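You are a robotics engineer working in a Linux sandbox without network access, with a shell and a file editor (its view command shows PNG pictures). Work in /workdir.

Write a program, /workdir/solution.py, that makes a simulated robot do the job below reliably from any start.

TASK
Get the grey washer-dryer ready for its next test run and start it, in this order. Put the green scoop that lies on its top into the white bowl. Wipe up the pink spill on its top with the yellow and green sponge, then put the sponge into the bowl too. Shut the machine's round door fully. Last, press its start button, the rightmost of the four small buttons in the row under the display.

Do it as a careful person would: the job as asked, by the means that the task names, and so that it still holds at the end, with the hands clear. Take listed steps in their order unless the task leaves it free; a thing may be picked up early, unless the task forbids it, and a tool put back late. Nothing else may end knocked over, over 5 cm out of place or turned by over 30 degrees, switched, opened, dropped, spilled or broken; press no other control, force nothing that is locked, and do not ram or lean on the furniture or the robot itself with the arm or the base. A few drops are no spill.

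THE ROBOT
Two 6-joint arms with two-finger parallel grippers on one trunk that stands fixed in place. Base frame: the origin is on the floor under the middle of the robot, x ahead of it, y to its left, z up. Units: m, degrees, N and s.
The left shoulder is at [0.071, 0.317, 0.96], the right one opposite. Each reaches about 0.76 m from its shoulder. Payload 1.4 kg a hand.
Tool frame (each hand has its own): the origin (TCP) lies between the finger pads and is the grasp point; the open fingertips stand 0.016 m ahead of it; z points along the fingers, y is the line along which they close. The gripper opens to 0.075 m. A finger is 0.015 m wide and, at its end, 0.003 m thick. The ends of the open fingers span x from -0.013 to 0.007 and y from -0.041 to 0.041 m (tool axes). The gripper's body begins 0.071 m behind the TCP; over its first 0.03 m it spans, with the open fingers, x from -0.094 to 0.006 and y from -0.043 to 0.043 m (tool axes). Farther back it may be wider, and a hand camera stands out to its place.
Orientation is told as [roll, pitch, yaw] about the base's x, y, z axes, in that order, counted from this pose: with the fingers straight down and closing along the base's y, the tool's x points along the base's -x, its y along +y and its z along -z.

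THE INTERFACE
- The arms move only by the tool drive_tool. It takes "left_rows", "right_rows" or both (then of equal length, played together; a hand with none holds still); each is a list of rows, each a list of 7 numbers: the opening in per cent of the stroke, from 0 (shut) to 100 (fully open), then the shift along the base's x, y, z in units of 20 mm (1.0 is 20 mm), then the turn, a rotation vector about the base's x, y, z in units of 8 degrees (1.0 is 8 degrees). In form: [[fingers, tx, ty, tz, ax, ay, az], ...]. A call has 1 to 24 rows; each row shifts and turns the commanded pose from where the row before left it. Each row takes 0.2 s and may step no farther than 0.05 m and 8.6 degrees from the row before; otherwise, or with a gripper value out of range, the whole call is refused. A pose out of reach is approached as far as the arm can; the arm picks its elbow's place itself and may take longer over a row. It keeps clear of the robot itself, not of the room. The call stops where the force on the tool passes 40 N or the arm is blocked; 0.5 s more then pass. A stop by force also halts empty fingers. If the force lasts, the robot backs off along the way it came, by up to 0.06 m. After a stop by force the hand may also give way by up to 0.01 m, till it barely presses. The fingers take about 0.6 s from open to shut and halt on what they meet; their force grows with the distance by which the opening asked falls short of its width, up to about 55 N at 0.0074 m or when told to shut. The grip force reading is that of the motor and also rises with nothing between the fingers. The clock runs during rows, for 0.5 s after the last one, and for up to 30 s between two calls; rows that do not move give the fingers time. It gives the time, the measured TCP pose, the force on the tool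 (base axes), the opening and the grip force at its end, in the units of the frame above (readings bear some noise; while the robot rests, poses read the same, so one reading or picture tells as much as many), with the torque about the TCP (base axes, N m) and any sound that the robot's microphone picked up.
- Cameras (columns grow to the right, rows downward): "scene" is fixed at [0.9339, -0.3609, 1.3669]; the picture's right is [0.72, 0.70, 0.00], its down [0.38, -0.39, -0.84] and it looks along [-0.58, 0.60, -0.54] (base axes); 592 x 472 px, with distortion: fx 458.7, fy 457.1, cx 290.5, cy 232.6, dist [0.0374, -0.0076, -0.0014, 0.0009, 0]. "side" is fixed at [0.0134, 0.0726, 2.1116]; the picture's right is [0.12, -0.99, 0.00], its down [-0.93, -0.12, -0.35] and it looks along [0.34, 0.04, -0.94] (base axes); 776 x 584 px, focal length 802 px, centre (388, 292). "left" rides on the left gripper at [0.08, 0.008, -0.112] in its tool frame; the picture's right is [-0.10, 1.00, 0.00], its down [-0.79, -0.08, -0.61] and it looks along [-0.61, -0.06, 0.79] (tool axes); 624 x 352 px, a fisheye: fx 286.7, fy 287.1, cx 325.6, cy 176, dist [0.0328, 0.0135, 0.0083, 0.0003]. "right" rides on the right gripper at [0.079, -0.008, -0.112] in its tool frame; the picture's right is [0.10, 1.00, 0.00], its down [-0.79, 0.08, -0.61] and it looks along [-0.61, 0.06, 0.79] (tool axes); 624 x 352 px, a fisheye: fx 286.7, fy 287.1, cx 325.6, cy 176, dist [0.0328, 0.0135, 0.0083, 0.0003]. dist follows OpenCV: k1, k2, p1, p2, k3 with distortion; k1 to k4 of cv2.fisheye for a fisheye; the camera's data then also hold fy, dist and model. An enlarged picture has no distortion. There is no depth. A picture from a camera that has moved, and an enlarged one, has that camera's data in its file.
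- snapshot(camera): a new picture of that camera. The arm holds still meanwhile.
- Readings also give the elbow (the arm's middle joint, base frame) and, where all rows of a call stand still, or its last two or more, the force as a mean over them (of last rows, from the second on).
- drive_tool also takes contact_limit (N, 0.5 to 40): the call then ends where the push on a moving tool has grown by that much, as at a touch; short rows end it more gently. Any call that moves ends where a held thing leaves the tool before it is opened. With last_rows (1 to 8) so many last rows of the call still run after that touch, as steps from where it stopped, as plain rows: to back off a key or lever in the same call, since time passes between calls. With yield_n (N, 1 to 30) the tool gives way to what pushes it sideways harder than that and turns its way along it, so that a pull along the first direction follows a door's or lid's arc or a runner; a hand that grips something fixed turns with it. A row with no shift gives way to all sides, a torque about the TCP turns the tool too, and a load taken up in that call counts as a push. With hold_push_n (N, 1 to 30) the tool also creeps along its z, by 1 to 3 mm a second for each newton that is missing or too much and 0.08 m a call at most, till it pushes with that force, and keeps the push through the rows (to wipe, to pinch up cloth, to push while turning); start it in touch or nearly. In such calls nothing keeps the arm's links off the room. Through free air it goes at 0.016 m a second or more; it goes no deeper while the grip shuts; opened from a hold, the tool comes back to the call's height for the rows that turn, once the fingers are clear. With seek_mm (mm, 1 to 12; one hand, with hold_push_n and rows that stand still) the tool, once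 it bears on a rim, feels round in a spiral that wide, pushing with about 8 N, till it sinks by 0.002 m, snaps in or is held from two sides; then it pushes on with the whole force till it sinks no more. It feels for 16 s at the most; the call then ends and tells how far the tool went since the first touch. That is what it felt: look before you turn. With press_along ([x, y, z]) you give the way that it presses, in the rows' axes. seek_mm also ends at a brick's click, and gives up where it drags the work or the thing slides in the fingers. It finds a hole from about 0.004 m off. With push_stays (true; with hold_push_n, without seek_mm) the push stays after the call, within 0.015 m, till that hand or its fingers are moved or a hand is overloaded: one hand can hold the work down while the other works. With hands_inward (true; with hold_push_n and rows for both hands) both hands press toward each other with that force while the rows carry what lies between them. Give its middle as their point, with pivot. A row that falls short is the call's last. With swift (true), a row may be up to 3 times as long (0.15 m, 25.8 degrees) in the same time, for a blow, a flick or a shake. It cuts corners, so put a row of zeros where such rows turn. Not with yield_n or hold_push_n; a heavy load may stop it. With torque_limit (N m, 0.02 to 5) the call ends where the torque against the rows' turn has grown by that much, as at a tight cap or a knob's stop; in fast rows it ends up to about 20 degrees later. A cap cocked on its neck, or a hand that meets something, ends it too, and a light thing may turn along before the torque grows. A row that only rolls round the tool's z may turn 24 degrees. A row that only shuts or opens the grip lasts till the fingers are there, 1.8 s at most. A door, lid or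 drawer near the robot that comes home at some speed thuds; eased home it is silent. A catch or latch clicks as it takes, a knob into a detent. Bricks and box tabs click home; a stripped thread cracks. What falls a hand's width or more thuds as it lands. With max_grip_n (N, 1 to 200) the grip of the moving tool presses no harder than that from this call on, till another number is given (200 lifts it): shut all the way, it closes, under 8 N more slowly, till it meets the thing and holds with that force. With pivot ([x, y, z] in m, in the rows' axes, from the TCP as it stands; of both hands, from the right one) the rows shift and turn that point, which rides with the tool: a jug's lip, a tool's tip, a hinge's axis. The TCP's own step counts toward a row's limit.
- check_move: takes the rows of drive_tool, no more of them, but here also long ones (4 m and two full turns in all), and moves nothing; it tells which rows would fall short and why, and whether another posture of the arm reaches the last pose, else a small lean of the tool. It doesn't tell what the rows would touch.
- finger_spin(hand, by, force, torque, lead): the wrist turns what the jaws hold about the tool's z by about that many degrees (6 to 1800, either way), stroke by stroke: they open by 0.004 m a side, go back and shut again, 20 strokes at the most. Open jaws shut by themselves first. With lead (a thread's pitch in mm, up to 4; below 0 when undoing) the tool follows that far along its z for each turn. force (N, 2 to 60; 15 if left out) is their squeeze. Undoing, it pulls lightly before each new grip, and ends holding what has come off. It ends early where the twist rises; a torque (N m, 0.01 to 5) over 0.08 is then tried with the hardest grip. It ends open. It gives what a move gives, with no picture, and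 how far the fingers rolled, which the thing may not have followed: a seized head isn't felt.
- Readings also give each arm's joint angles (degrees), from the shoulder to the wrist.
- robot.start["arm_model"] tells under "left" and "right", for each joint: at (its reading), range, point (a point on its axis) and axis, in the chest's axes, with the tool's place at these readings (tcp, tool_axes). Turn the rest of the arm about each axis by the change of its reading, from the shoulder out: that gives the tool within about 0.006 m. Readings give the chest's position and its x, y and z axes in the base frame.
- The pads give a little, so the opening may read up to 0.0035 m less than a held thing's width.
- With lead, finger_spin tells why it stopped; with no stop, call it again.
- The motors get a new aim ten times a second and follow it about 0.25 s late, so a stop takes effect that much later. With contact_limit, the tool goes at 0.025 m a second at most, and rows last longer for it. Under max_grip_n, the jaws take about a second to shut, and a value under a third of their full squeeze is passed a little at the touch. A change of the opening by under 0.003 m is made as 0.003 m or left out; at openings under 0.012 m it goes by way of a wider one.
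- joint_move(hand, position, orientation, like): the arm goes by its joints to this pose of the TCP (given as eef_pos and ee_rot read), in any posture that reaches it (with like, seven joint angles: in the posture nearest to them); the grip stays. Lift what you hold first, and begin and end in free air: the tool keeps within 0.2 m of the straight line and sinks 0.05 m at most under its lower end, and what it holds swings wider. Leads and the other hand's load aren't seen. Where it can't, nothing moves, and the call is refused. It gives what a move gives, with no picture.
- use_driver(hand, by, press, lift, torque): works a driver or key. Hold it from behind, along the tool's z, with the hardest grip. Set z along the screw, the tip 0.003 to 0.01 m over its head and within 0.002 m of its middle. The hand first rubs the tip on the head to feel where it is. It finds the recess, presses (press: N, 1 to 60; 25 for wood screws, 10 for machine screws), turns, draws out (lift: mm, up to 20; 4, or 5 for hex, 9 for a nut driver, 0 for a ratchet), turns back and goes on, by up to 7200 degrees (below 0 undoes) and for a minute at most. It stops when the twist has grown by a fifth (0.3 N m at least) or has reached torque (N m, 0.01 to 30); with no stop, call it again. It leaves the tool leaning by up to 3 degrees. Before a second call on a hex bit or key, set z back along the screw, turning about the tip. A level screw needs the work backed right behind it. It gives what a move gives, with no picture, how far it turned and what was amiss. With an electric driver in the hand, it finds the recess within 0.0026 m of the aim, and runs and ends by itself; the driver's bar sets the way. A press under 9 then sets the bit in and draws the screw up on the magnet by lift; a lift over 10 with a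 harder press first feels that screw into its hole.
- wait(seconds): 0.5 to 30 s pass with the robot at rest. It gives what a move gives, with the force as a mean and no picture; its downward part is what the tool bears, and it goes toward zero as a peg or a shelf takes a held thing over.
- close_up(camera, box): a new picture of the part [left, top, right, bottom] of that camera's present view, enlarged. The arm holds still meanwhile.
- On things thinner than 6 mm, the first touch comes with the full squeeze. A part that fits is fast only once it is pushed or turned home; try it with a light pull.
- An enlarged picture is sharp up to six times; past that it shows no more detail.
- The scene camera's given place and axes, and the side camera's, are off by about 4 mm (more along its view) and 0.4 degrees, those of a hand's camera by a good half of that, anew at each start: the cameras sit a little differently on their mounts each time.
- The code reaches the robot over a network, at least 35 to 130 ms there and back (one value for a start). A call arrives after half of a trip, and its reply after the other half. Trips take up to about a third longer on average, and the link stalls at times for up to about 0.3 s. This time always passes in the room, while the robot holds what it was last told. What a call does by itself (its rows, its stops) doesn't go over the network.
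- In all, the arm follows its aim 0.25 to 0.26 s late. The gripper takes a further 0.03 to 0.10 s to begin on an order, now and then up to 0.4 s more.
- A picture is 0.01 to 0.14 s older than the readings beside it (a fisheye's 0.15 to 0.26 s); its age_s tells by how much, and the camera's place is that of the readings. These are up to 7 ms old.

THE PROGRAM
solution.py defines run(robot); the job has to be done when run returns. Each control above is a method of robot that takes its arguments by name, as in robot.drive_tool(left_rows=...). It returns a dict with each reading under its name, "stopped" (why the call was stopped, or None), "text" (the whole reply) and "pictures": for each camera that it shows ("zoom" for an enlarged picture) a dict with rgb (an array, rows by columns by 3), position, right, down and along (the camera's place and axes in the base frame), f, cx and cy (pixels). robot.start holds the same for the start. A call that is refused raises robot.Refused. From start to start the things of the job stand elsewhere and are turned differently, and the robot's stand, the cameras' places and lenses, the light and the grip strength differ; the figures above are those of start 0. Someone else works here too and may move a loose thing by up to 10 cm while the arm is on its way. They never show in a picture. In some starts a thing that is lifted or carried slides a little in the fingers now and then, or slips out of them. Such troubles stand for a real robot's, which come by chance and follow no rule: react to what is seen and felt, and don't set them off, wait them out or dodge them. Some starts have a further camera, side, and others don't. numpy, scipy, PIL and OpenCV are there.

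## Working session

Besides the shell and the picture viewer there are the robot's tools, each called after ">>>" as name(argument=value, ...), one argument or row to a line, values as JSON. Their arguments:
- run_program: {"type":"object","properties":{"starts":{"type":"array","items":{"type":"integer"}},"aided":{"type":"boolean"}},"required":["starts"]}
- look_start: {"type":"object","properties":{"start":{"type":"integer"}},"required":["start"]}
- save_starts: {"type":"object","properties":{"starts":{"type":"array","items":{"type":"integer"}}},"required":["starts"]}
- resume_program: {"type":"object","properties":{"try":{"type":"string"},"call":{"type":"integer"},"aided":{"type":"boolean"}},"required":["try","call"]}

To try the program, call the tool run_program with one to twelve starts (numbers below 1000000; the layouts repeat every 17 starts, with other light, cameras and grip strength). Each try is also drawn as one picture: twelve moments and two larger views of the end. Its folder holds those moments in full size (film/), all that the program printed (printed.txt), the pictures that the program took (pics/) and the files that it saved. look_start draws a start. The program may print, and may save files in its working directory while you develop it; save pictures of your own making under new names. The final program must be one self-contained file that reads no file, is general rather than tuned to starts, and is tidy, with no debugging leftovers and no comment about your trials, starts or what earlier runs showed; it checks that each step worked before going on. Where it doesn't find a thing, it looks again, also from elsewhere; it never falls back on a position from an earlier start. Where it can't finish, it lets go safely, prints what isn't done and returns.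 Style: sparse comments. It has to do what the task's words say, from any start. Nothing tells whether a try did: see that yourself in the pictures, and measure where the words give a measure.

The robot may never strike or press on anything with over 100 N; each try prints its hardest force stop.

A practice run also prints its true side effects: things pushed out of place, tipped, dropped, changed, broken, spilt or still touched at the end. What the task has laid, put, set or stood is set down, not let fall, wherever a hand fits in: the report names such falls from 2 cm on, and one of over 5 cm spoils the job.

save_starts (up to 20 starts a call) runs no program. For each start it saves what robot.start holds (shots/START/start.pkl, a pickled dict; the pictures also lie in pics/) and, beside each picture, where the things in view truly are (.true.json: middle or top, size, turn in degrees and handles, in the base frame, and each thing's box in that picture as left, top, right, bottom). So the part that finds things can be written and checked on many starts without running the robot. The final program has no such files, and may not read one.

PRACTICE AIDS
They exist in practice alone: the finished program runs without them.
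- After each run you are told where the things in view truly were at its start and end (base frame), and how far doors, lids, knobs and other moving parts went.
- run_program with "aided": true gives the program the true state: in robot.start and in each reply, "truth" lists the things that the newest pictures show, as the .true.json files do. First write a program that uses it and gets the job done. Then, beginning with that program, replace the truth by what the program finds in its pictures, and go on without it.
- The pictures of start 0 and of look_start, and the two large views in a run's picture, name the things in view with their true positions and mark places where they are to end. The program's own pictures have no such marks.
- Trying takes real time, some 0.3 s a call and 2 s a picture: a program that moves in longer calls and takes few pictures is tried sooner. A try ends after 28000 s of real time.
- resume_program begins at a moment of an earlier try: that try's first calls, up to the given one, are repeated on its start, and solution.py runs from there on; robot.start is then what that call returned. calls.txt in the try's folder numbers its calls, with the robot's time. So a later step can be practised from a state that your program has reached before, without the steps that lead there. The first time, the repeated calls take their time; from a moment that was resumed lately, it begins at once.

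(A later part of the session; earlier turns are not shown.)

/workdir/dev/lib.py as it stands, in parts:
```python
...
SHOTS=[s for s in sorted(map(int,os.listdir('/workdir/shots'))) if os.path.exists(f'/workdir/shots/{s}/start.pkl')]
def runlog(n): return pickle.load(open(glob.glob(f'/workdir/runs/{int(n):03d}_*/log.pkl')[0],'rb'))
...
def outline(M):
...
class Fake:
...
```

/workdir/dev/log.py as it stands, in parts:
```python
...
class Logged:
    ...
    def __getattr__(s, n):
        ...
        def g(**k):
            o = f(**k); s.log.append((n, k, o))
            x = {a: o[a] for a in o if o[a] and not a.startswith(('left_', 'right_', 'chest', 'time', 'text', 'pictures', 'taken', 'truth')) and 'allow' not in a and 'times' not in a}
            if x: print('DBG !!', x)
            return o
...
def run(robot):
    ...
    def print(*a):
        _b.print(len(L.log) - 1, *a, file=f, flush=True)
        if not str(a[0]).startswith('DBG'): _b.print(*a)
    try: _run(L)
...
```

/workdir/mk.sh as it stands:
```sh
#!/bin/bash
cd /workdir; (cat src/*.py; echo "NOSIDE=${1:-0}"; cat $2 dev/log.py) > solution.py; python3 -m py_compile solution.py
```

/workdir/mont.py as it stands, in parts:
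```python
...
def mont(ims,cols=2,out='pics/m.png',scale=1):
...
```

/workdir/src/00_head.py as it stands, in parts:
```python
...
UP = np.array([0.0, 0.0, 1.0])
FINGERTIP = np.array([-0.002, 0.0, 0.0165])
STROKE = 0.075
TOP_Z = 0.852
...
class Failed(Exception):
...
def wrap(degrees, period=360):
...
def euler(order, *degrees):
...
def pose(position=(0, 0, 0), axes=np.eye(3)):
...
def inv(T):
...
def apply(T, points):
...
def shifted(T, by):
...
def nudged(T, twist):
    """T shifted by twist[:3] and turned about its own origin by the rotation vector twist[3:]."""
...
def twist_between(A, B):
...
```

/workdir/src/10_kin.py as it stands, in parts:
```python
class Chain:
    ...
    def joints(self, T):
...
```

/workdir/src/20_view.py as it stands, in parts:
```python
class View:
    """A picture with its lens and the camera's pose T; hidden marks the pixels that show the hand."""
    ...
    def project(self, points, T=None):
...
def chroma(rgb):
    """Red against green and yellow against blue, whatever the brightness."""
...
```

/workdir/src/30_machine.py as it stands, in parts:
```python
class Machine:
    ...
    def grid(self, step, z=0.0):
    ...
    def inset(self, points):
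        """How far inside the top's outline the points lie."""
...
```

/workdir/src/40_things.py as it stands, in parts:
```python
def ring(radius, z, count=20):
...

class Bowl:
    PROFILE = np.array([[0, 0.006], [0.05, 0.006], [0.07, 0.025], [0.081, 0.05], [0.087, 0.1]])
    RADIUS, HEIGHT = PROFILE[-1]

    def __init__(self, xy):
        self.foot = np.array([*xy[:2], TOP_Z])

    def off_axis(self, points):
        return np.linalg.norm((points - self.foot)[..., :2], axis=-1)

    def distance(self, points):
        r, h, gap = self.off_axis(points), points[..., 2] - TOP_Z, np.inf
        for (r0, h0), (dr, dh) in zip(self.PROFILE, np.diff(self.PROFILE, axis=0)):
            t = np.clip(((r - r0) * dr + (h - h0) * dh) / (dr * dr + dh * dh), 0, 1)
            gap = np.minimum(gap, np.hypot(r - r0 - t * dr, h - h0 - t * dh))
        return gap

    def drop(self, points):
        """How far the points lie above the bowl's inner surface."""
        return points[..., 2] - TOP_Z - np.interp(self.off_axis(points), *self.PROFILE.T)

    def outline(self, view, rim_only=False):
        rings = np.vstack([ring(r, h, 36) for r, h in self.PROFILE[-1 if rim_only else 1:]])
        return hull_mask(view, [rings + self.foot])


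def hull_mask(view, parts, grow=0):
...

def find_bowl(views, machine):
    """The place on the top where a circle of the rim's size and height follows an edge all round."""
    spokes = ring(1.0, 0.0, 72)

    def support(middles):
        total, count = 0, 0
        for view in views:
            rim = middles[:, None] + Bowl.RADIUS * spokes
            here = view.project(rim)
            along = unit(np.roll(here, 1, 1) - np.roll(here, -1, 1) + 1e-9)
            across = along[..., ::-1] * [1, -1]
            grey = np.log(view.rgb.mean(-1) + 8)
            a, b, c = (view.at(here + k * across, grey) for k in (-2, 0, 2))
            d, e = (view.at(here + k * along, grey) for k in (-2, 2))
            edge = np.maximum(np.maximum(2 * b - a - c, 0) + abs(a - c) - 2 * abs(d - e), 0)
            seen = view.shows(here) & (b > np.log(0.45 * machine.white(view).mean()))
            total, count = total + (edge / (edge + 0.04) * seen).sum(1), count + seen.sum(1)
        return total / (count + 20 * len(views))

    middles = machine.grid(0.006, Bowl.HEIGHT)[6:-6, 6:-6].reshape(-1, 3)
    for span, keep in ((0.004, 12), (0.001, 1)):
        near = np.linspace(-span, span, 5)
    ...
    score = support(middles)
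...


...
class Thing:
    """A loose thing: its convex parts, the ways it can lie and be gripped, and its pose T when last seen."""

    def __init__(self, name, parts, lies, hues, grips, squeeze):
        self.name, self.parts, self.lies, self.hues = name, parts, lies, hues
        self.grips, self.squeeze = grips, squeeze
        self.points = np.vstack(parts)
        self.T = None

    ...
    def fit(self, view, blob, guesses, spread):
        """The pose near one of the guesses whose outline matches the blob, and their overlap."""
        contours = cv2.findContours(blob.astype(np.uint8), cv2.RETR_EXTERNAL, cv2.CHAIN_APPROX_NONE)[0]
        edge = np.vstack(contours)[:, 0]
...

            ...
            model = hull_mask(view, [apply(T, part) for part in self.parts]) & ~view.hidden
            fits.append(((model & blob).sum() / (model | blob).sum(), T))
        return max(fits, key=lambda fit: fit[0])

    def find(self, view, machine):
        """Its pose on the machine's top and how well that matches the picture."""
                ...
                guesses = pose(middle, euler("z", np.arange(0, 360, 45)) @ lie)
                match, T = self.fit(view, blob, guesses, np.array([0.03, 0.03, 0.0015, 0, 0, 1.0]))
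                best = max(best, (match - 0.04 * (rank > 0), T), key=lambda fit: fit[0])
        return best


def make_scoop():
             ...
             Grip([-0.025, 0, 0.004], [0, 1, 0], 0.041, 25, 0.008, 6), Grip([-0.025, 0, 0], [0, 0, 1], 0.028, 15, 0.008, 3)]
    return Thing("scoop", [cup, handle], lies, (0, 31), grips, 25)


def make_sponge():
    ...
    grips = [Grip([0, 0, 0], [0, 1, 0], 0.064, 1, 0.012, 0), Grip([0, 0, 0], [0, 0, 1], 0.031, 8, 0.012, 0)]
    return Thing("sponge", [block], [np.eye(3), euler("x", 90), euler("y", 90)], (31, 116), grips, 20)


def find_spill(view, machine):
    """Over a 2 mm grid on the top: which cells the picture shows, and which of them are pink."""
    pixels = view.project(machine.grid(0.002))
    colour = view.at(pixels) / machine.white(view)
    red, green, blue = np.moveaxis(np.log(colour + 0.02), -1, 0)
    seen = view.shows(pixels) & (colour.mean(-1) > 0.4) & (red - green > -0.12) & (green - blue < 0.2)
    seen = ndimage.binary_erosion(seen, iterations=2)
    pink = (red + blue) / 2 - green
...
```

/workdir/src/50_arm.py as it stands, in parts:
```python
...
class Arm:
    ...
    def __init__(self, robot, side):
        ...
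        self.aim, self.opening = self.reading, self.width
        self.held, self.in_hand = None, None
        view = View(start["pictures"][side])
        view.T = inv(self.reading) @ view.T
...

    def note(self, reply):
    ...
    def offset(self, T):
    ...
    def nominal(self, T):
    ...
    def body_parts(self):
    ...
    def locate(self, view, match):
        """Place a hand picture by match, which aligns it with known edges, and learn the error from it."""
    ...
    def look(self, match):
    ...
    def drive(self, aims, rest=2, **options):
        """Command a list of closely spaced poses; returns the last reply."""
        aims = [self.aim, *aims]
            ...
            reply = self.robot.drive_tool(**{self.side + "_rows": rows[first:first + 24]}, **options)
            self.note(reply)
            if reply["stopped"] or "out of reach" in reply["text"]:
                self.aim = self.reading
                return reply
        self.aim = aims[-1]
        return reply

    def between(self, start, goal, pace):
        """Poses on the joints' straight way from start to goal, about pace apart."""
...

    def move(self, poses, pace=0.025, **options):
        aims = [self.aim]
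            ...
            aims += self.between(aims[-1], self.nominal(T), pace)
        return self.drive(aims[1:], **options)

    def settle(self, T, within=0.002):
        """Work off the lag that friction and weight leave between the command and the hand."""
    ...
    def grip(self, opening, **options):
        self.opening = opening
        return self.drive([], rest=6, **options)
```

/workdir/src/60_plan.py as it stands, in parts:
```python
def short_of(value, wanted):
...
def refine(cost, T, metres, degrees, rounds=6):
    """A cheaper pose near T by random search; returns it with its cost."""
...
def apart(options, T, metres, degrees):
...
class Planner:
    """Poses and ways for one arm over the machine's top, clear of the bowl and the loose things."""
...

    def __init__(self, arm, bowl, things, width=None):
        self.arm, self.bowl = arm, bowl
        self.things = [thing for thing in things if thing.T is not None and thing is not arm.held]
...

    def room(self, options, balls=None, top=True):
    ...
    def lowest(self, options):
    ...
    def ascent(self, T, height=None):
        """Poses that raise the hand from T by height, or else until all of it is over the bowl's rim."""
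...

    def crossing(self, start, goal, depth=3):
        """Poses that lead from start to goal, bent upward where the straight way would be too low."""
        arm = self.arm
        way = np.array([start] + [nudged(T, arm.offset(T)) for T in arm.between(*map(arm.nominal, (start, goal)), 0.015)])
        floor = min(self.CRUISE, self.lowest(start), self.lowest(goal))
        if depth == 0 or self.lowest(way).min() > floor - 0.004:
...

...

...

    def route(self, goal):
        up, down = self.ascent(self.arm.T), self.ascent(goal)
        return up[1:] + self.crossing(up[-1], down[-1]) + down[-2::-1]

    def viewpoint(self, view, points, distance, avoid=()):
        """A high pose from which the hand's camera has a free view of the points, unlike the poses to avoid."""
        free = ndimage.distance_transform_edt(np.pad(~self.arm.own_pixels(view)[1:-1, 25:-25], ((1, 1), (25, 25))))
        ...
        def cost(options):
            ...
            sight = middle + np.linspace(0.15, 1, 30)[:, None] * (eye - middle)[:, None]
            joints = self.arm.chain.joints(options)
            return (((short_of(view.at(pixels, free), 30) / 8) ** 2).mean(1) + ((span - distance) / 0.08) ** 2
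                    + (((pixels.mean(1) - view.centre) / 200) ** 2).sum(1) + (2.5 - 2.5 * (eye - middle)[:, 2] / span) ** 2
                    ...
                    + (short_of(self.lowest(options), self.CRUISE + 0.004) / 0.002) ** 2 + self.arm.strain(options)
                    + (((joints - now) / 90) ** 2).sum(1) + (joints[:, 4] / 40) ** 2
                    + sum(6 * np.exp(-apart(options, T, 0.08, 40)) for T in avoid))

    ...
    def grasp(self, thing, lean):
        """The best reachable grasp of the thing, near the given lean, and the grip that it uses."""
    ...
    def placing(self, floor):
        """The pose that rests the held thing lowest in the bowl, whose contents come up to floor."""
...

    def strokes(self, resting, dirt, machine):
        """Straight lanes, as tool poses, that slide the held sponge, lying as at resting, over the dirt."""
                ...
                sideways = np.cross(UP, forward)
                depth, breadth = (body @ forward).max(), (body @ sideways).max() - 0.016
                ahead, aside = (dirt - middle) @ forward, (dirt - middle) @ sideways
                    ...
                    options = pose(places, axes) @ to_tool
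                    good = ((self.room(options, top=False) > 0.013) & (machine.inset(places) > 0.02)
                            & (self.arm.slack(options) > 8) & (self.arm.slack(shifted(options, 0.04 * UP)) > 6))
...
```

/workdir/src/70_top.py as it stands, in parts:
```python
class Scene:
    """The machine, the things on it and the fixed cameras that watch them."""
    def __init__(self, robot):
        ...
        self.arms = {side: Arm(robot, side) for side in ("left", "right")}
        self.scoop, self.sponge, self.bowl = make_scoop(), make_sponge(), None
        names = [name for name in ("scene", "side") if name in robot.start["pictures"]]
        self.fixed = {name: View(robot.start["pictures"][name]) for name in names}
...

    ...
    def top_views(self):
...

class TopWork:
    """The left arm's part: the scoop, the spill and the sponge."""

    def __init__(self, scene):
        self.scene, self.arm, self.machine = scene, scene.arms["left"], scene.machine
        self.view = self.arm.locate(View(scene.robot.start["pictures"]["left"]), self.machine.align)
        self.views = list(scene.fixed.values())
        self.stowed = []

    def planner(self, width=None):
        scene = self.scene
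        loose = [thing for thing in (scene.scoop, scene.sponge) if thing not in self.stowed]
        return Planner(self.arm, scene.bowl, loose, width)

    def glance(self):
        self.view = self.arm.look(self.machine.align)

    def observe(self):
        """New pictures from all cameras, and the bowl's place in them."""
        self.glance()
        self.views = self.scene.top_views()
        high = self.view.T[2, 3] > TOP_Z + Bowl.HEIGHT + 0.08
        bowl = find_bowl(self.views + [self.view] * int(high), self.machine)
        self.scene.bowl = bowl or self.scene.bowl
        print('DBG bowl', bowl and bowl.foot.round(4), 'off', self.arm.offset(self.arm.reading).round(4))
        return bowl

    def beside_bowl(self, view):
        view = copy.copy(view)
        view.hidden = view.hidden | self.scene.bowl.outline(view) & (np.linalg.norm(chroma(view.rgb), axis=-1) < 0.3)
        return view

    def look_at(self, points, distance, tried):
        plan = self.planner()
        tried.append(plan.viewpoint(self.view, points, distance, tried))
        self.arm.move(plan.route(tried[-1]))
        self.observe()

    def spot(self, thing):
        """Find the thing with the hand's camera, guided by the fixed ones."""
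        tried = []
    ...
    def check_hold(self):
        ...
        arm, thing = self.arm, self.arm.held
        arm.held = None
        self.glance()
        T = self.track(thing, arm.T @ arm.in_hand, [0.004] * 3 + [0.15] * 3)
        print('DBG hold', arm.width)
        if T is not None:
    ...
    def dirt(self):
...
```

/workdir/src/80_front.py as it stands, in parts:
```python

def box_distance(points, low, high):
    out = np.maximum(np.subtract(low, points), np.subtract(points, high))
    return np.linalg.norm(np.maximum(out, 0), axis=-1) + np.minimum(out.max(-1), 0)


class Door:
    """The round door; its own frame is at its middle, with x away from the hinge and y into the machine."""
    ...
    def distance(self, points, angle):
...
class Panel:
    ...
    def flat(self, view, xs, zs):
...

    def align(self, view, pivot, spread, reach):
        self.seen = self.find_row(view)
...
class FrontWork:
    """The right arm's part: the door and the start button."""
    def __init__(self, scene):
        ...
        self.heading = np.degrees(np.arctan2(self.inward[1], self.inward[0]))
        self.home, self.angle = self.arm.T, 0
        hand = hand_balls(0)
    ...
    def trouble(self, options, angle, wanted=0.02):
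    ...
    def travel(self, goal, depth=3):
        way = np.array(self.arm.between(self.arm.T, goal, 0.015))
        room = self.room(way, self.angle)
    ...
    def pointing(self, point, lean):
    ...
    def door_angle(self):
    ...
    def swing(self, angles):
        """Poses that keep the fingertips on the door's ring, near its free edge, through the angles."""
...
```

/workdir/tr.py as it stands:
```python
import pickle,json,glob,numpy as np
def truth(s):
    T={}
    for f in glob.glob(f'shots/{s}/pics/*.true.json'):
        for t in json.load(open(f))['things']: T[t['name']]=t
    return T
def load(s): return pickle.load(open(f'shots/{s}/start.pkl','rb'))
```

View /workdir/pics/m.png

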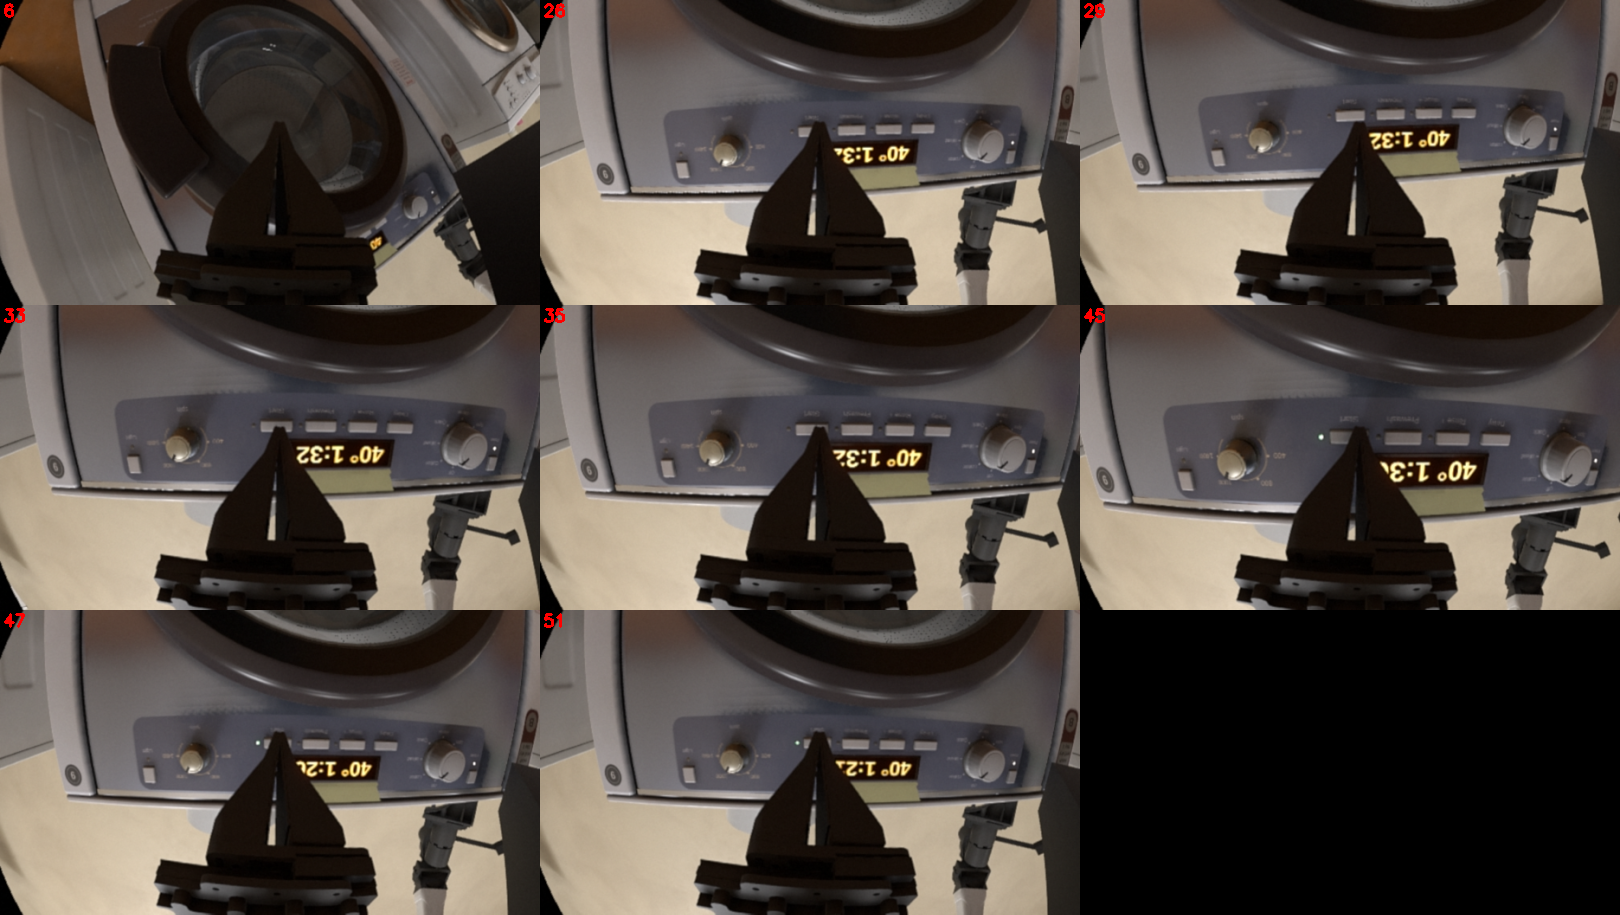

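```bash
cd /workdir && cat > dev/b1.py <<'EOF'
from lib import *
L=runlog(6); st=L[0][2]
sc=Scene(Fake(st)); fw=FrontWork(sc); arm=fw.arm; ims=[]
for i,(n,k,r) in enumerate(L):
    if 'right_eef_pos' in r: arm.note(r)
    if k.get('camera')=='right' and i>20:
        v=arm.locate(View(r['pictures']['right']),fw.panel.align)
        xs,zs=np.arange(-0.08,0.1,0.00035),np.arange(-0.03,-0.095,-0.00035)
        c,s=fw.panel.flat(v,xs,zs); im=np.clip(c*1.3,0,255).astype(np.uint8)
        for x in np.arange(-0.08,0.1,0.01): im[-6:,int((x+0.08)/0.00035)]=(255,0,0)
        ims.append(im)
        w=c[np.ix_(abs(zs+0.068)<0.007,abs(xs-0.069)<0.006)].reshape(-1,3); j=w[:,1].argmax()
        print(i,w[j],np.median(w,0),(w[:,1]-w[:,[0,2]].max(1)).max(), c[np.argmin(abs(zs+0.068)),np.argmin(abs(xs-0.014))])
mont(ims,3)
L=runlog(5)
ims=[L[i][2]['pictures']['left']['rgb'] for i in (67,72,89,93)]
mont(ims,2,out='pics/m2.png')
for s in SHOTS:
    st=load(s); sc=Scene(Fake(st)); b=find_bowl(list(sc.fixed.values()),sc.machine); out=[]
    for v in sc.fixed.values():
        v.hidden=b.outline(v)|hull_mask(v,[p for a in sc.arms.values() for p in a.body_parts()],2)
        seen,pink=find_spill(v,sc.machine); pink&=sc.machine.inset(sc.machine.grid(0.002))>0.012
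        out.append(sorted(np.bincount(ndimage.label(pink)[0].ravel())[1:].tolist())[::-1][:5])
    print(s,out,end=' | ')
EOF
python3 dev/b1.py
```

```text
26 [93.4262 88.0395 90.934 ] [79.8491 77.6121 88.041 ] -4.435913 [126.3473 120.9227 123.8549]
29 [82.3969 78.2504 83.4175] [75.6198 73.3646 83.152 ] -4.3986816 [136.0806 126.983  123.7393]
33 [81.749  77.7185 81.1764] [72.96   70.7533 80.1405] -3.8059578 [128.0029 119.2535 117.0782]
35 [85.1349 80.3514 83.0529] [74.2871 72.1627 81.7905] -3.9140472 [136.7038 127.1334 124.8509]
45 [238.8917 246.6953 238.2139] [69.5539 68.9557 75.076 ] 18.108597 [109.202   99.9841  97.2312]
47 [116.7495 120.5996 120.258 ] [78.934  77.7456 87.0825] 0.37968445 [144.7651 135.0481 132.7296]
51 [121.5496 142.4339 128.0302] [74.6215 73.5394 82.3441] 14.417282 [136.8054 127.1966 124.2703]Traceback (most recent call last):
  File "/workdir/dev/b1.py", line 16, in <module>
    ims=[L[i][2]['pictures']['left']['rgb'] for i in (67,72,89,93)]
         ~~~~~~~~~~~~~~~~~~~^^^^^^^^
KeyError: 'left'
```

View /workdir/pics/m.png

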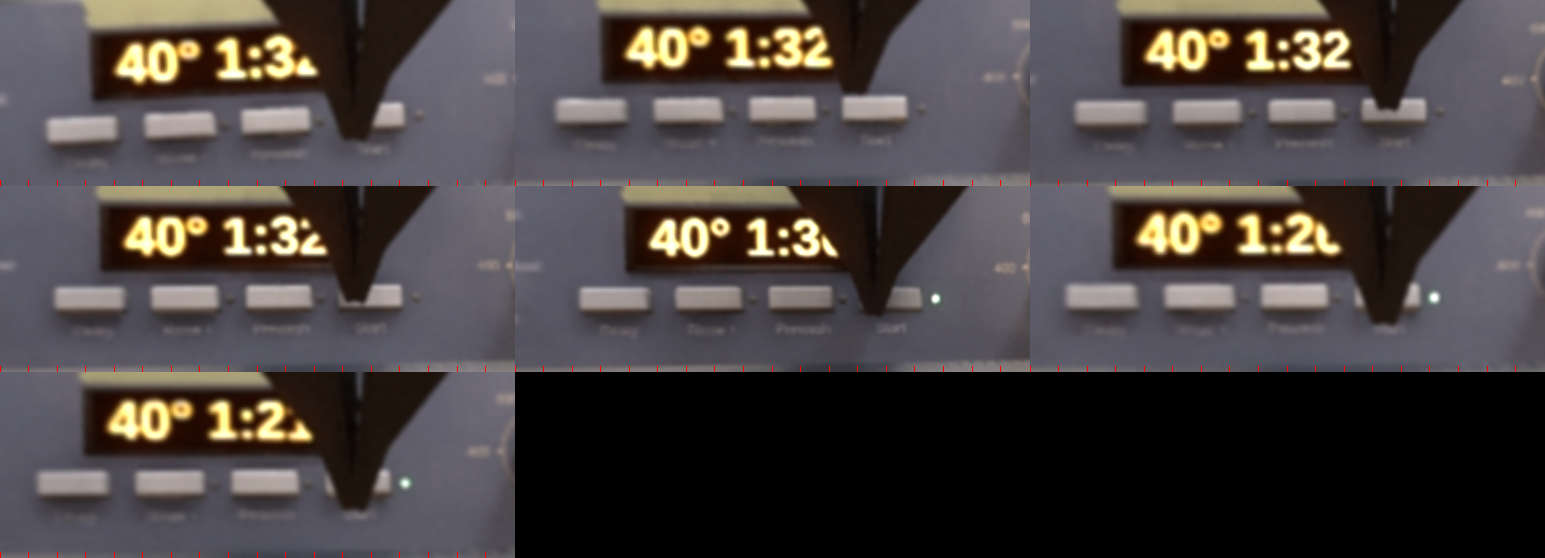

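View /workdir/pics/m2.png

```text
The path /workdir/pics/m2.png does not exist. Please provide a valid path.
```

```bash
cd /workdir && python3 - <<'EOF'
import re
s=open('dev/b1.py').read()
s=s[:s.index("L=runlog(6)")]+s[s.index("L=runlog(5)"):].replace("(67,72,89,93)","(67,72,91,98)")
open('dev/b1.py','w').write(s)
EOF
python3 dev/b1.py
```

```text
0 [[188], [1099]] | 1 [[900], [912]] | 2 [[504], [946]] | 3 [[80], [925]] | 4 [[431], [860]] | 5 [[335], [940]] | 6 [[805], [953]] | 7 [[695], [1139]] | 8 [[372], [905]] | 9 [[], [1051]] | 10 [[839], [935]] | 11 [[488], [953]] | 12 [[580], [876]] | 13 [[74], [921]] | 14 [[342], [950]] | 16 [[807], [901]] | 17 [[4], [896]] | 18 [[443], [886]] | 19 [[620], [923]] | 20 [[425], [929]] | 21 [[708], [875]] | 32 [[507], [923]] | 49 [[370], [948]] | 100 [[871], [928]] | 101 [[748], [885]] | 102 [[443], [876]] | 103 [[672], [1107]] | 104 [[886], [939]] | 105 [[384], [1091]] | 1000 [[779], [1105]] | 1001 [[767], [919]] | 1002 [[224], [1056]] | 50000 [[688], [944]] | 50001 [[796], [910]] | 50002 [[898], [957]] | 900003 [[541], [896]] | 
```

View /workdir/pics/m2.png

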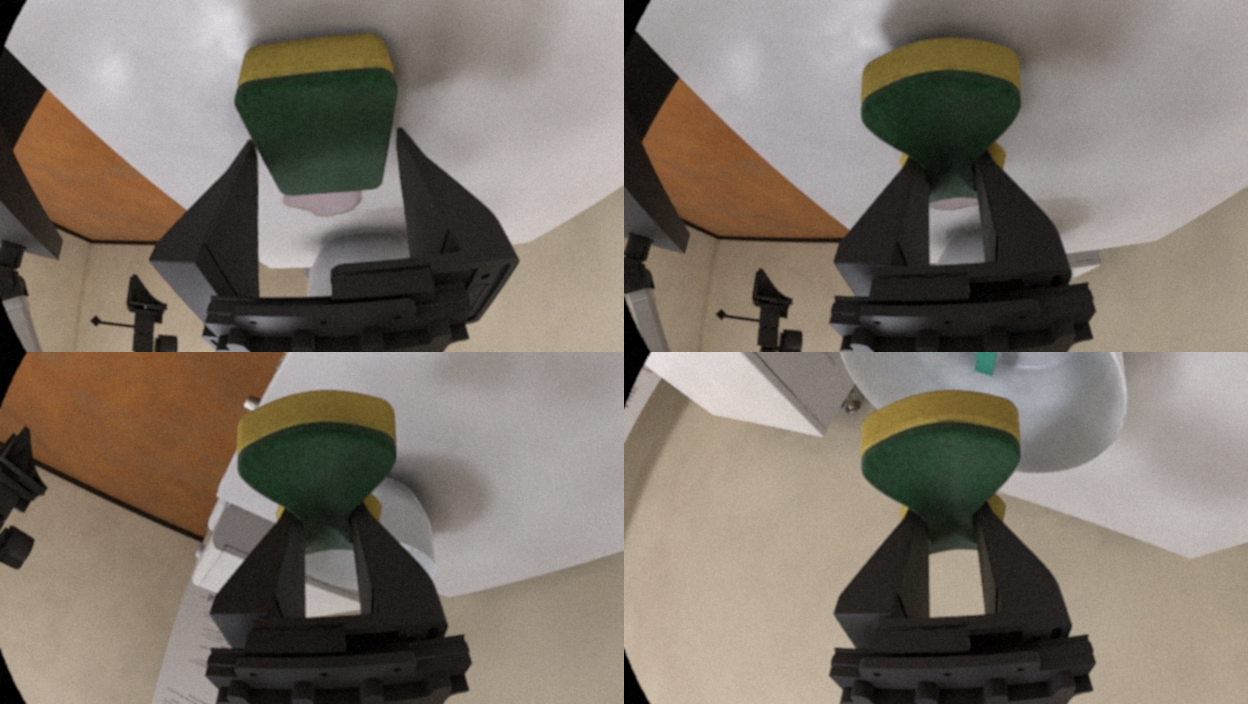

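```bash
cd /workdir && cp -r src src_v1 && python3 - <<'EOF'
import re
def sub(f,a,b):
    s=open(f).read(); assert s.count(a)==1,(f,a,s.count(a)); open(f,'w').write(s.replace(a,b))
sub('src/00_head.py','FINGERTIP = np.array([-0.002, 0.0, 0.0165])','FINGERTIP = np.array([-0.006, 0.0, 0.0165])')
sub('src/40_things.py','(31, 116), grips, 20)','(31, 116), grips, 11)')
sub('src/40_things.py','''def find_bowl(''','''def overlap(a, b):
    return (a & b).sum() / max((a | b).sum(), 1)


def find_bowl(''')
sub('src/40_things.py','fits.append(((model & blob).sum() / (model | blob).sum(), T))','fits.append((overlap(model, blob), T))')
sub('src/40_things.py','''    pixels = view.project(machine.grid(0.002))
''','''    cells = machine.grid(0.002)
    pixels = view.project(cells)
''')
sub('src/40_things.py','seen = ndimage.binary_erosion(seen, iterations=2)','seen = ndimage.binary_erosion(seen, iterations=2) & (machine.inset(cells) > 0.012)')
sub('src/50_arm.py','''        """Command a list of closely spaced poses; returns the last reply."""''','''        """Command a list of closely spaced poses."""''')
sub('src/50_arm.py','''            self.note(reply)
            if reply["stopped"] or "out of reach" in reply["text"]:
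                self.aim = self.reading
                return reply
        self.aim = aims[-1]
        return reply
''','''            self.note(reply)
            self.clicks += "click" in (reply.get("heard") or "")
            if reply["stopped"] or "out of reach" in reply["text"]:
                self.aim = self.reading
                raise Failed(reply["stopped"] or f"the {self.side} arm fell short")
        self.aim = aims[-1]
''')
sub('src/50_arm.py','''        return self.drive(aims[1:], **options)''','''        self.drive(aims[1:], **options)''')
sub('src/50_arm.py','''        return self.drive([], rest=6, **options)''','''        self.drive([], rest=6, **options)''')
sub('src/50_arm.py','''        self.held, self.in_hand = None, None
''','''        self.home, self.clicks = self.reading, 0
        self.held, self.in_hand = None, None
''')
sub('src/60_plan.py','''    def crossing(self, start, goal, depth=3):
        """Poses that lead from start to goal, bent upward where the straight way would be too low."""
        arm = self.arm
        way = np.array([start] + [nudged(T, arm.offset(T)) for T in arm.between(*map(arm.nominal, (start, goal)), 0.015)])
''','''    def crossing(self, start, goal, depth=3):
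        """Poses that lead from start to goal, bent upward where the straight way would be too low."""
        way = self.arm.straight(start, goal)
''')
sub('src/50_arm.py','''    def move(self, poses''','''    def straight(self, start, goal):
        """Where the hand passes on that way."""
        way = self.between(self.nominal(start), self.nominal(goal), 0.015)
        return np.array([start] + [nudged(T, self.offset(T)) for T in way])

    def move(self, poses''')
sub('src/60_plan.py','''    def route(self, goal):
''','''    def route(self, goal):
        way = self.arm.straight(self.arm.T, goal)
        low = self.lowest(way)
        if len(way) < 14 and self.room(way, top=False).min() > 0.012 and low.min() > max(low[[0, -1]].min() - 0.008, TOP_Z + 0.008):
            return [goal]
''')
sub('src/60_plan.py','''    def __init__(self, arm, bowl, things, width=None):
        self.arm, self.bowl = arm, bowl''','''    def __init__(self, arm, machine, bowl, things, width=None):
        self.arm, self.machine, self.bowl = arm, machine, bowl''')
sub('src/60_plan.py','def strokes(self, resting, dirt, machine):','def strokes(self, resting, dirt):')
sub('src/60_plan.py','(machine.inset(places) > 0.02)','(self.machine.inset(places) > 0.02)')
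sub('src/60_plan.py','(body @ sideways).max() - 0.016','0.6 * (body @ sideways).max()')
sub('src/60_plan.py','''            joints = self.arm.chain.joints(options)
            return (''','''            joints, hand = self.arm.chain.joints(options), options[:, :3, 3]
            astray = short_of(self.machine.inset(hand), 0.12) + short_of(self.bowl.off_axis(hand), 0.14)
            return (''')
sub('src/60_plan.py','''(joints[:, 4] / 40) ** 2
''','''(joints[:, 4] / 40) ** 2 + bool(self.arm.held) * (astray / 0.02) ** 2
''')
s=open('src/70_top.py').read()
s=s[:s.index('class TopWork')]+'''class TopWork:
    """The left arm's part: the scoop, the spill and the sponge."""

    def __init__(self, scene):
        self.scene, self.arm, self.machine = scene, scene.arms["left"], scene.machine
        self.scoop, self.sponge, self.bowl = make_scoop(), make_sponge(), None
        self.view = self.arm.locate(View(scene.robot.start["pictures"]["left"]), self.machine.align)
        self.views, self.stowed = [], []
        self.outline_in_hand = None
        self.cells = self.machine.grid(0.002)
        self.spill, self.dirt, self.press = None, None, 0.003
        self.observe()

    def planner(self, width=None):
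        loose = [thing for thing in (self.scoop, self.sponge) if thing not in self.stowed]
        return Planner(self.arm, self.machine, self.bowl, loose, width)

    def glance(self):
        self.view = self.arm.look(self.machine.align)

    def observe(self):
        """New pictures from all cameras, and the bowl's place in them."""
        for _ in range(3):
            self.glance()
            self.views = self.scene.top_views() + [self.view]
            above = [view for view in self.views if view.T[2, 3] > TOP_Z + Bowl.HEIGHT + 0.08]
            self.bowl = find_bowl(above, self.machine) or self.bowl
            if self.bowl:
                print('DBG bowl', self.bowl.foot.round(4), 'off', self.arm.offset(self.arm.reading).round(4))
                return
        raise Failed("the bowl is not to be seen")

    def beside_bowl(self, view):
        view = copy.copy(view)
        view.hidden = view.hidden | self.bowl.outline(view) & (np.linalg.norm(chroma(view.rgb), axis=-1) < 0.3)
        return view

    def look_at(self, points, tried):
        """Look at the points, or with none at the whole top, from a place unlike those tried."""
        plan = self.planner()
        target = (points, 0.22) if len(points) else (self.machine.grid(0.1).reshape(-1, 3), 0.35)
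        tried.append(plan.viewpoint(self.view, *target, tried))
        self.arm.move(plan.route(tried[-1]))
        self.observe()

    def spot(self, thing):
        """Find the thing with the hand's camera, guided by the fixed ones."""
        tried = []
        for attempt in range(4):
            match, T = max((thing.find(self.beside_bowl(view), self.machine) for view in self.views), key=lambda fit: fit[0])
            thing.T = T if match > 0.2 else None
            self.look_at([] if thing.T is None else apply(T, thing.points[::5]), tried)
            match, T = thing.find(self.beside_bowl(self.view), self.machine)
            print('DBG spot', thing.name, round(match, 2), T is not None and T[:3].round(3).tolist())
            if match > 0.8 - 0.07 * attempt:
                thing.T = T
                return
        raise Failed(f"the {thing.name} is not to be found")

    def outline(self, thing, T):
        """The thing's pixels about the pose T in the hand's last picture."""
        mask = thing.pixels(self.beside_bowl(self.view), self.machine)
        labels = ndimage.label(ndimage.binary_dilation(mask, iterations=2))[0]
        touched = np.bincount(labels[mask & hull_mask(self.view, [apply(T, part) for part in thing.parts], 6)])
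        return ndimage.binary_fill_holes(ndimage.binary_closing(mask & np.isin(labels, np.flatnonzero(touched >= 60))))

    def reach_for(self, thing):
        """Bring the open fingers round the thing, watching it on the way; returns the grip."""
        arm, plan = self.arm, self.planner()
        goal, grip = plan.grasp(thing, 24)
        way = inv(thing.T) @ np.array(plan.ascent(goal, 0.05))
        arm.move(plan.route(thing.T @ way[-1]))
        for level in (3, 1, 0):
            self.glance()
            match, T = thing.fit(self.beside_bowl(self.view), self.outline(thing, thing.T), [thing.T], Thing.LYING)
            print('DBG track', thing.name, round(match, 2), twist_between(thing.T, T).round(4))
            if match < 0.65 or apart(T, thing.T, 0.012, 12) > 1:
                raise Failed(f"the {thing.name} is not where it was")
            thing.T = T
            arm.move([T @ way[level]], pace=0.008, rest=1)
            arm.settle(T @ way[level])
        print('DBG at', twist_between(T @ way[0], arm.T).round(4), arm.force)
        if apart(arm.T, thing.T @ way[0], 0.008, 10) > 1:
            raise Failed(f"the fingers did not get round the {thing.name}")
        return grip

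    def pick(self, thing):
        arm = self.arm
        if arm.width < STROKE - 0.002:
            arm.grip(STROKE)
        self.spot(thing)
        grip = self.reach_for(thing)
        arm.grip(0, max_grip_n=thing.squeeze)
        axis, point, jaws = thing.T[:3, :3] @ grip.axis, apply(thing.T, grip.point), arm.T[:3, 1]
        turn = wrap(np.degrees(np.arctan2(jaws[1], jaws[0]) - np.arctan2(axis[1], axis[0])), 180)
        centred = point + jaws * ((arm.T[:3, 3] - point) @ jaws)
        arm.in_hand = inv(arm.T) @ pose(centred, euler("z", turn)) @ pose(-point) @ thing.T
        self.glance()
        arm.held, self.outline_in_hand = thing, self.outline(thing, arm.T @ arm.in_hand)
        arm.move(self.planner().ascent(arm.T, 0.02)[1:], pace=0.012)
        self.check_hold()

    def feel_hold(self):
        """Update whether and how the held thing sits in the fingers."""
        arm, thing = self.arm, self.arm.held
        arm.held = None
        self.glance()
        T = arm.T @ arm.in_hand
        outline = self.outline(thing, T)
        match = overlap(outline, self.outline_in_hand)
        print('DBG hold', arm.width, round(match, 2))
        if match < 0.85:
            swung = arm.T @ pose(axes=euler("y", np.arange(-50, 51, 25))) @ arm.in_hand
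            match, T = thing.fit(self.view, outline, swung, Thing.HELD)
            print('DBG refit', round(match, 2), twist_between(arm.T @ arm.in_hand, T).round(4))
        if match > 0.7 and thing.distance(arm.T[:3, 3], T) < 0.012:
            arm.held, arm.in_hand = thing, inv(arm.T) @ T
            self.outline_in_hand = outline if overlap(outline, self.outline_in_hand) < 0.85 else self.outline_in_hand
        elif arm.width > 0.004:
            arm.held = thing
        else:
            thing.T = None

    def check_hold(self):
        name = self.arm.held.name
        self.feel_hold()
        if not self.arm.held:
            raise Failed(f"the {name} slipped out of the fingers")

    def recover(self):
        """After a setback: see what the hand still holds, raise it and look round."""
        if self.arm.held:
            self.arm.grip(0)
            self.feel_hold()
        self.arm.move(self.planner().ascent(self.arm.T)[1:], pace=0.015)
        self.observe()

    def in_bowl(self, thing):
        """Whether the last pictures show the thing through the bowl's opening, and hardly any of it outside."""
        inside = outside = 0
        for view in self.views:
            mask = thing.pixels(self.beside_bowl(view), self.machine)
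            opening = self.bowl.outline(view, rim_only=True) & (view.T[2, 3] > TOP_Z + Bowl.HEIGHT + 0.02)
            whole = ndimage.binary_propagation(mask & opening, mask=mask)
            scale = (np.linalg.norm(self.bowl.foot - view.T[:3, 3]) / view.focal[0]) ** 2
            inside = max(inside, scale * (whole & opening).sum())
            outside = max(outside, scale * (whole & ~opening).sum())
        print('DBG in bowl', thing.name, round(inside * 1e4, 1), round(outside * 1e4, 1))
        return inside > 3e-4 and outside < 0.3 * inside

    def look_into_bowl(self, thing):
        if not self.in_bowl(thing):
            self.look_at(self.bowl.foot + ring(0.04, 0.03, 8), [])
        return self.in_bowl(thing)

    def set_down(self):
        """Lower the held thing into the bowl, which is looked for once more from above, and let go."""
        arm, thing = self.arm, self.arm.held
        opening = min(arm.width + thing.release, STROKE)
        floor = TOP_Z + 0.032 * len(self.stowed)
        self.observe()
        for _ in range(3):
            plan = self.planner(opening)
            arm.move(plan.route(plan.ascent(plan.placing(floor))[-1]))
            self.check_hold()
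            self.observe()
            if self.bowl.off_axis(plan.bowl.foot) < 0.012:
                break
        plan = self.planner(opening)
        way = plan.ascent(plan.placing(floor))
        arm.move(plan.route(way[-1]) + way[::-1], pace=0.012)
        arm.settle(way[0], 0.004)
        print('DBG placed', twist_between(way[0], arm.T).round(4), arm.force, (arm.T @ arm.in_hand)[:3, 3].round(4))
        if apart(arm.T, way[0], 0.015, 15) > 1:
            raise Failed(f"the {thing.name} did not go down into the bowl")
        arm.grip(opening)
        arm.held = thing.T = None
        arm.move(way[1:], pace=0.012)
        self.observe()

    def put_away(self, thing):
        if not self.arm.held and not self.in_bowl(thing):
            self.pick(thing)
        if self.arm.held:
            self.set_down()
        if not self.look_into_bowl(thing):
            raise Failed(f"the {thing.name} is not in the bowl")
        self.stowed.append(thing)

    def survey(self, suspect):
        """Look until the suspect cells and the edge of all that is pink have been seen; returns the pink cells."""
        seen, pink, tried = np.zeros_like(suspect), np.zeros_like(suspect), []
        for _ in range(4):
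            points = self.cells[suspect]
            self.look_at(points[::len(points) // 50 + 1], tried)
            for view in self.views:
                shown, stained = find_spill(self.beside_bowl(view), self.machine)
                seen, pink = seen | shown, pink | stained
                print('DBG spill', (suspect & ~shown).sum(), stained.sum())
            wanted = suspect | ndimage.binary_dilation(pink, iterations=2)
            suspect = wanted & ~seen
            if wanted.any() and suspect.sum() < 8:
                break
        return pink | suspect

    def wipe(self):
        arm = self.arm
        if self.spill is None:
            guess = np.any([find_spill(self.beside_bowl(view), self.machine)[1] for view in self.views], 0)
            self.dirt = self.survey(guess)
            if not self.dirt.any():
                raise Failed("the spill is not to be found")
            self.spill = self.dirt
        if not arm.held:
            self.pick(self.sponge)
        self.press = min(self.press + 0.003, 0.012)
        plan = self.planner()
        for lane in plan.strokes(self.sponge.T, self.cells[self.dirt]):
            above, pressed = shifted(lane[0], 0.02 * UP), shifted(lane, -self.press * UP)
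            arm.move(plan.route(above))
            arm.move(pressed[:1], pace=0.006)
            print('DBG down', twist_between(lane[0], arm.T).round(4), arm.force)
            arm.move([*pressed, *pressed[::-1]], pace=0.02)
            print('DBG end', twist_between(lane[0], arm.T).round(4), arm.force, arm.width)
            arm.move([above])
        self.check_hold()
        self.dirt = self.survey(self.spill)
        if self.dirt.any():
            raise Failed("some of the spill is left")

    def withdraw(self):
        plan = self.planner()
        self.arm.move(plan.route(plan.ascent(self.arm.home)[-1]))

    def give_up(self):
        """Lay down what the hand holds where it was picked up, and get out of the way."""
        arm, thing = self.arm, self.arm.held
        if thing:
            arm.move(self.planner().route(thing.T @ inv(arm.in_hand)), pace=0.012)
            arm.grip(STROKE)
            arm.held = None
        self.withdraw()
'''
s=s.replace('''        self.scoop, self.sponge, self.bowl = make_scoop(), make_sponge(), None
        names''','''        names''')
open('src/70_top.py','w').write(s)
sub('src/40_things.py','''    def __init__(self, name, parts, lies, hues, grips, squeeze):''','''    LYING = np.array([0.03, 0.03, 0.0015, 0, 0, 1.0])
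    HELD = np.array([0.008, 0.003, 0.008, 0.2, 0.2, 0.2])

    def __init__(self, name, parts, lies, hues, grips, squeeze, release):''')
sub('src/40_things.py','self.grips, self.squeeze = grips, squeeze','self.grips, self.squeeze, self.release = grips, squeeze, release')
sub('src/40_things.py','''    def distance(self, points):
        local, gaps = apply(inv(self.T), points), []
        for part in self.parts:
            out = np.maximum(part.min(0) - local, local - part.max(0))
            gaps.append(np.linalg.norm(np.maximum(out, 0), axis=-1) + np.minimum(out.max(-1), 0))
        return np.min(gaps, 0)
''','''    def distance(self, points, T=None):
        local = apply(inv(self.T if T is None else T), points)
        return np.min([box_distance(local, part.min(0), part.max(0)) for part in self.parts], 0)
''')
sub('src/40_things.py','np.array([0.03, 0.03, 0.0015, 0, 0, 1.0]))\n                best','self.LYING)\n                best')
sub('src/40_things.py','''        contours = cv2.find''','''        if not blob.any():
            return 0, guesses[0]
        contours = cv2.find''')
sub('src/40_things.py','grips, 25)','grips, squeeze=25, release=0.018)')
sub('src/40_things.py','grips, 11)','grips, squeeze=11, release=0.04)')
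bd='''def box_distance(points, low, high):
    out = np.maximum(np.subtract(low, points), np.subtract(points, high))
    return np.linalg.norm(np.maximum(out, 0), axis=-1) + np.minimum(out.max(-1), 0)


'''
sub('src/80_front.py',bd,'')
sub('src/40_things.py','class Bowl:',bd+'class Bowl:')
sub('src/80_front.py','''    def align(self, view, pivot, spread, reach):''','''    def lamp_lit(self, view):
        """Whether the lamp at the start button's right shines."""
        near = np.arange(-0.0035, 0.0036, 0.0005)
        colour, shown = self.flat(view, self.MIDDLE[0] + 1.5 * self.PITCH + 0.0175 + near, self.MIDDLE[2] + 2 * near)
        print('DBG lamp', shown.all(), colour[..., 1].max(), np.median(colour[..., 1]))
        return self.seen is not None and shown.all() and colour[..., 1].max() > 1.7 * np.median(colour[..., 1])

    def align(self, view, pivot, spread, reach):''')
sub('src/80_front.py','self.home, self.angle = self.arm.T, 0','self.angle, self.margin = 0, 0')
sub('src/80_front.py','way = np.array(self.arm.between(self.arm.T, goal, 0.015))','way = self.arm.straight(self.arm.T, goal)')
open('src/80_front.py','a').write('''
    def push(self, reach, newtons, until_click=False):
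        """Creep into the machine until it resists with that force; returns whether it did."""
        arm, clicks = self.arm, self.arm.clicks
        idle = np.clip(-arm.force @ self.inward, 0, 8)
        for _ in range(round(reach / 0.003)):
            arm.drive([shifted(arm.aim, 0.003 * self.inward)])
            print('DBG push', apply(inv(self.machine.T) @ arm.T, FINGERTIP).round(4), (arm.force @ self.machine.T[:3, :3]).round(1))
            if -arm.force @ self.inward > idle + newtons or until_click and arm.clicks > clicks:
                return True
        return False

    def back_off(self):
        wish = shifted(self.arm.T, -0.04 * self.inward)

        def cost(options):
            return apart(options, wish, 0.005, 8) + self.trouble(options, 0)

        self.arm.move([refine(cost, wish, 0.004, 4)[0]], pace=0.01)

    def shut_door(self):
        arm = self.arm
        arm.grip(0, max_grip_n=15)
        self.margin += 12
        self.angle = self.door_angle()
        way = self.swing(np.arange(min(self.angle + self.margin, 50), 2.5, -3))
        self.travel(way[0])
        arm.move(way, pace=0.01)
        resisted = self.push(0.06, 9)
        gap = self.door.distance(apply(arm.T, FINGERTIP), 0)
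        print('DBG gap', gap, resisted, arm.clicks)
        self.back_off()
        if not resisted or gap > 0.025 or not arm.clicks and self.door_angle() > 2:
            raise Failed("the door did not latch")
        self.angle = 0

    def press_start(self):
        arm, button = self.arm, self.panel.buttons[3]
        square = self.pointing(button, 82)

        def before(options, gap, height):
            return pose(button - gap * self.inward + height * UP, options[..., :3, :3]) @ pose(-FINGERTIP)

        def cost(options):
            return apart(options, square, 1, 10) + sum(self.trouble(before(options, *at), 0) for at in ((0.05, 0.025), (0, 0)))

        def look_from(gap, heights):
            for height in heights:
                self.travel(before(T, gap, height))
                arm.settle(before(T, gap, height), 0.003)
                view = arm.look(self.panel.align)
                print('DBG panel', self.panel.seen is not None, apply(inv(self.machine.T) @ arm.T, FINGERTIP).round(4), arm.offset(arm.reading).round(4))
                if self.panel.seen is not None:
                    return view
            raise Failed("the row of buttons is not to be seen")

        T = refine(cost, square, 0, 6)[0]
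        look_from(0.05, (0.025, 0.04, 0.01, 0.055))
        look_from(0.035, (0.016, 0.024))
        if self.panel.lamp_lit(look_from(0.018, (0.014, 0.02))):
            return
        arm.move([before(T, 0.008, 0)], pace=0.005)
        arm.settle(before(T, 0.008, 0), 0.0015)
        clicks = arm.clicks
        self.push(0.04, 14, until_click=True)
        self.scene.robot.snapshot(camera='right') # DBG
        arm.move([before(T, 0.018, 0)], pace=0.005)
        if not self.panel.lamp_lit(look_from(0.025, (0.016, 0.024))) and arm.clicks == clicks:
            raise Failed("the machine did not start")

    def withdraw(self):
        self.back_off()
        self.travel(self.arm.home)
''')
open('src/90_run.py','w').write('''

def persist(work, step, times, setbacks):
    for left in reversed(range(times)):
        try:
            if left < times - 1:
                work.recover()
            return step()
        except setbacks as setback:
            print('DBG setback', setback)
            if not left:
                raise


def run(robot):
    setbacks = (Failed, robot.Refused)
    to_do = ["scoop into the bowl", "wipe up the spill", "sponge into the bowl", "shut the door", "press start"]
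    work = None
    try:
        scene = Scene(robot)
        top, front = TopWork(scene), FrontWork(scene)
        steps = [(top, lambda: top.put_away(top.scoop), 7), (top, top.wipe, 9), (top, lambda: top.put_away(top.sponge), 6),
                 (front, front.shut_door, 3), (front, front.press_start, 3)]
        for worker, step, times in steps:
            if work not in (None, worker):
                persist(work, work.withdraw, 3, setbacks)
            work = worker
            persist(work, step, times, setbacks)
            to_do.pop(0)
    except setbacks as reason:
        print(f"Not done: {', '.join(to_do)} ({reason}).")
    try:
        if work:
            persist(work, work.withdraw, 3, setbacks)
    except setbacks as reason:
        print(f"The hand is not clear ({reason}).")
''')
sub('src/70_top.py','''    def withdraw(self):
        plan = self.planner()
        self.arm.move(plan.route(plan.ascent(self.arm.home)[-1]))

    def give_up(self):
        """Lay down what the hand holds where it was picked up, and get out of the way."""''','''    def withdraw(self):
        """Lay whatever the hand still holds back where it lay, and get out of the way."""''')
sub('src/70_top.py','''            arm.held = None
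        self.withdraw()
''','''            arm.held = None
        plan = self.planner()
        arm.move(plan.route(plan.ascent(arm.home)[-1]))
''')
s=open('src/80_front.py').read().replace('def back_off','def recover').replace('self.back_off()','self.recover()'); open('src/80_front.py','w').write(s)
sub('dev/log.py',"'taken', 'truth'))","'taken', 'truth', 'stops so', 'stopped in'))")
sub('dev/log.py',"        if not str(a[0]).startswith('DBG'): _b.print(*a)","        if not str(a[0]).startswith('DBG') or a[0] == 'DBG setback': _b.print(str(' '.join(map(str, a)))[:150])")
EOF
./mk.sh 0
```

```text
(no output)
```

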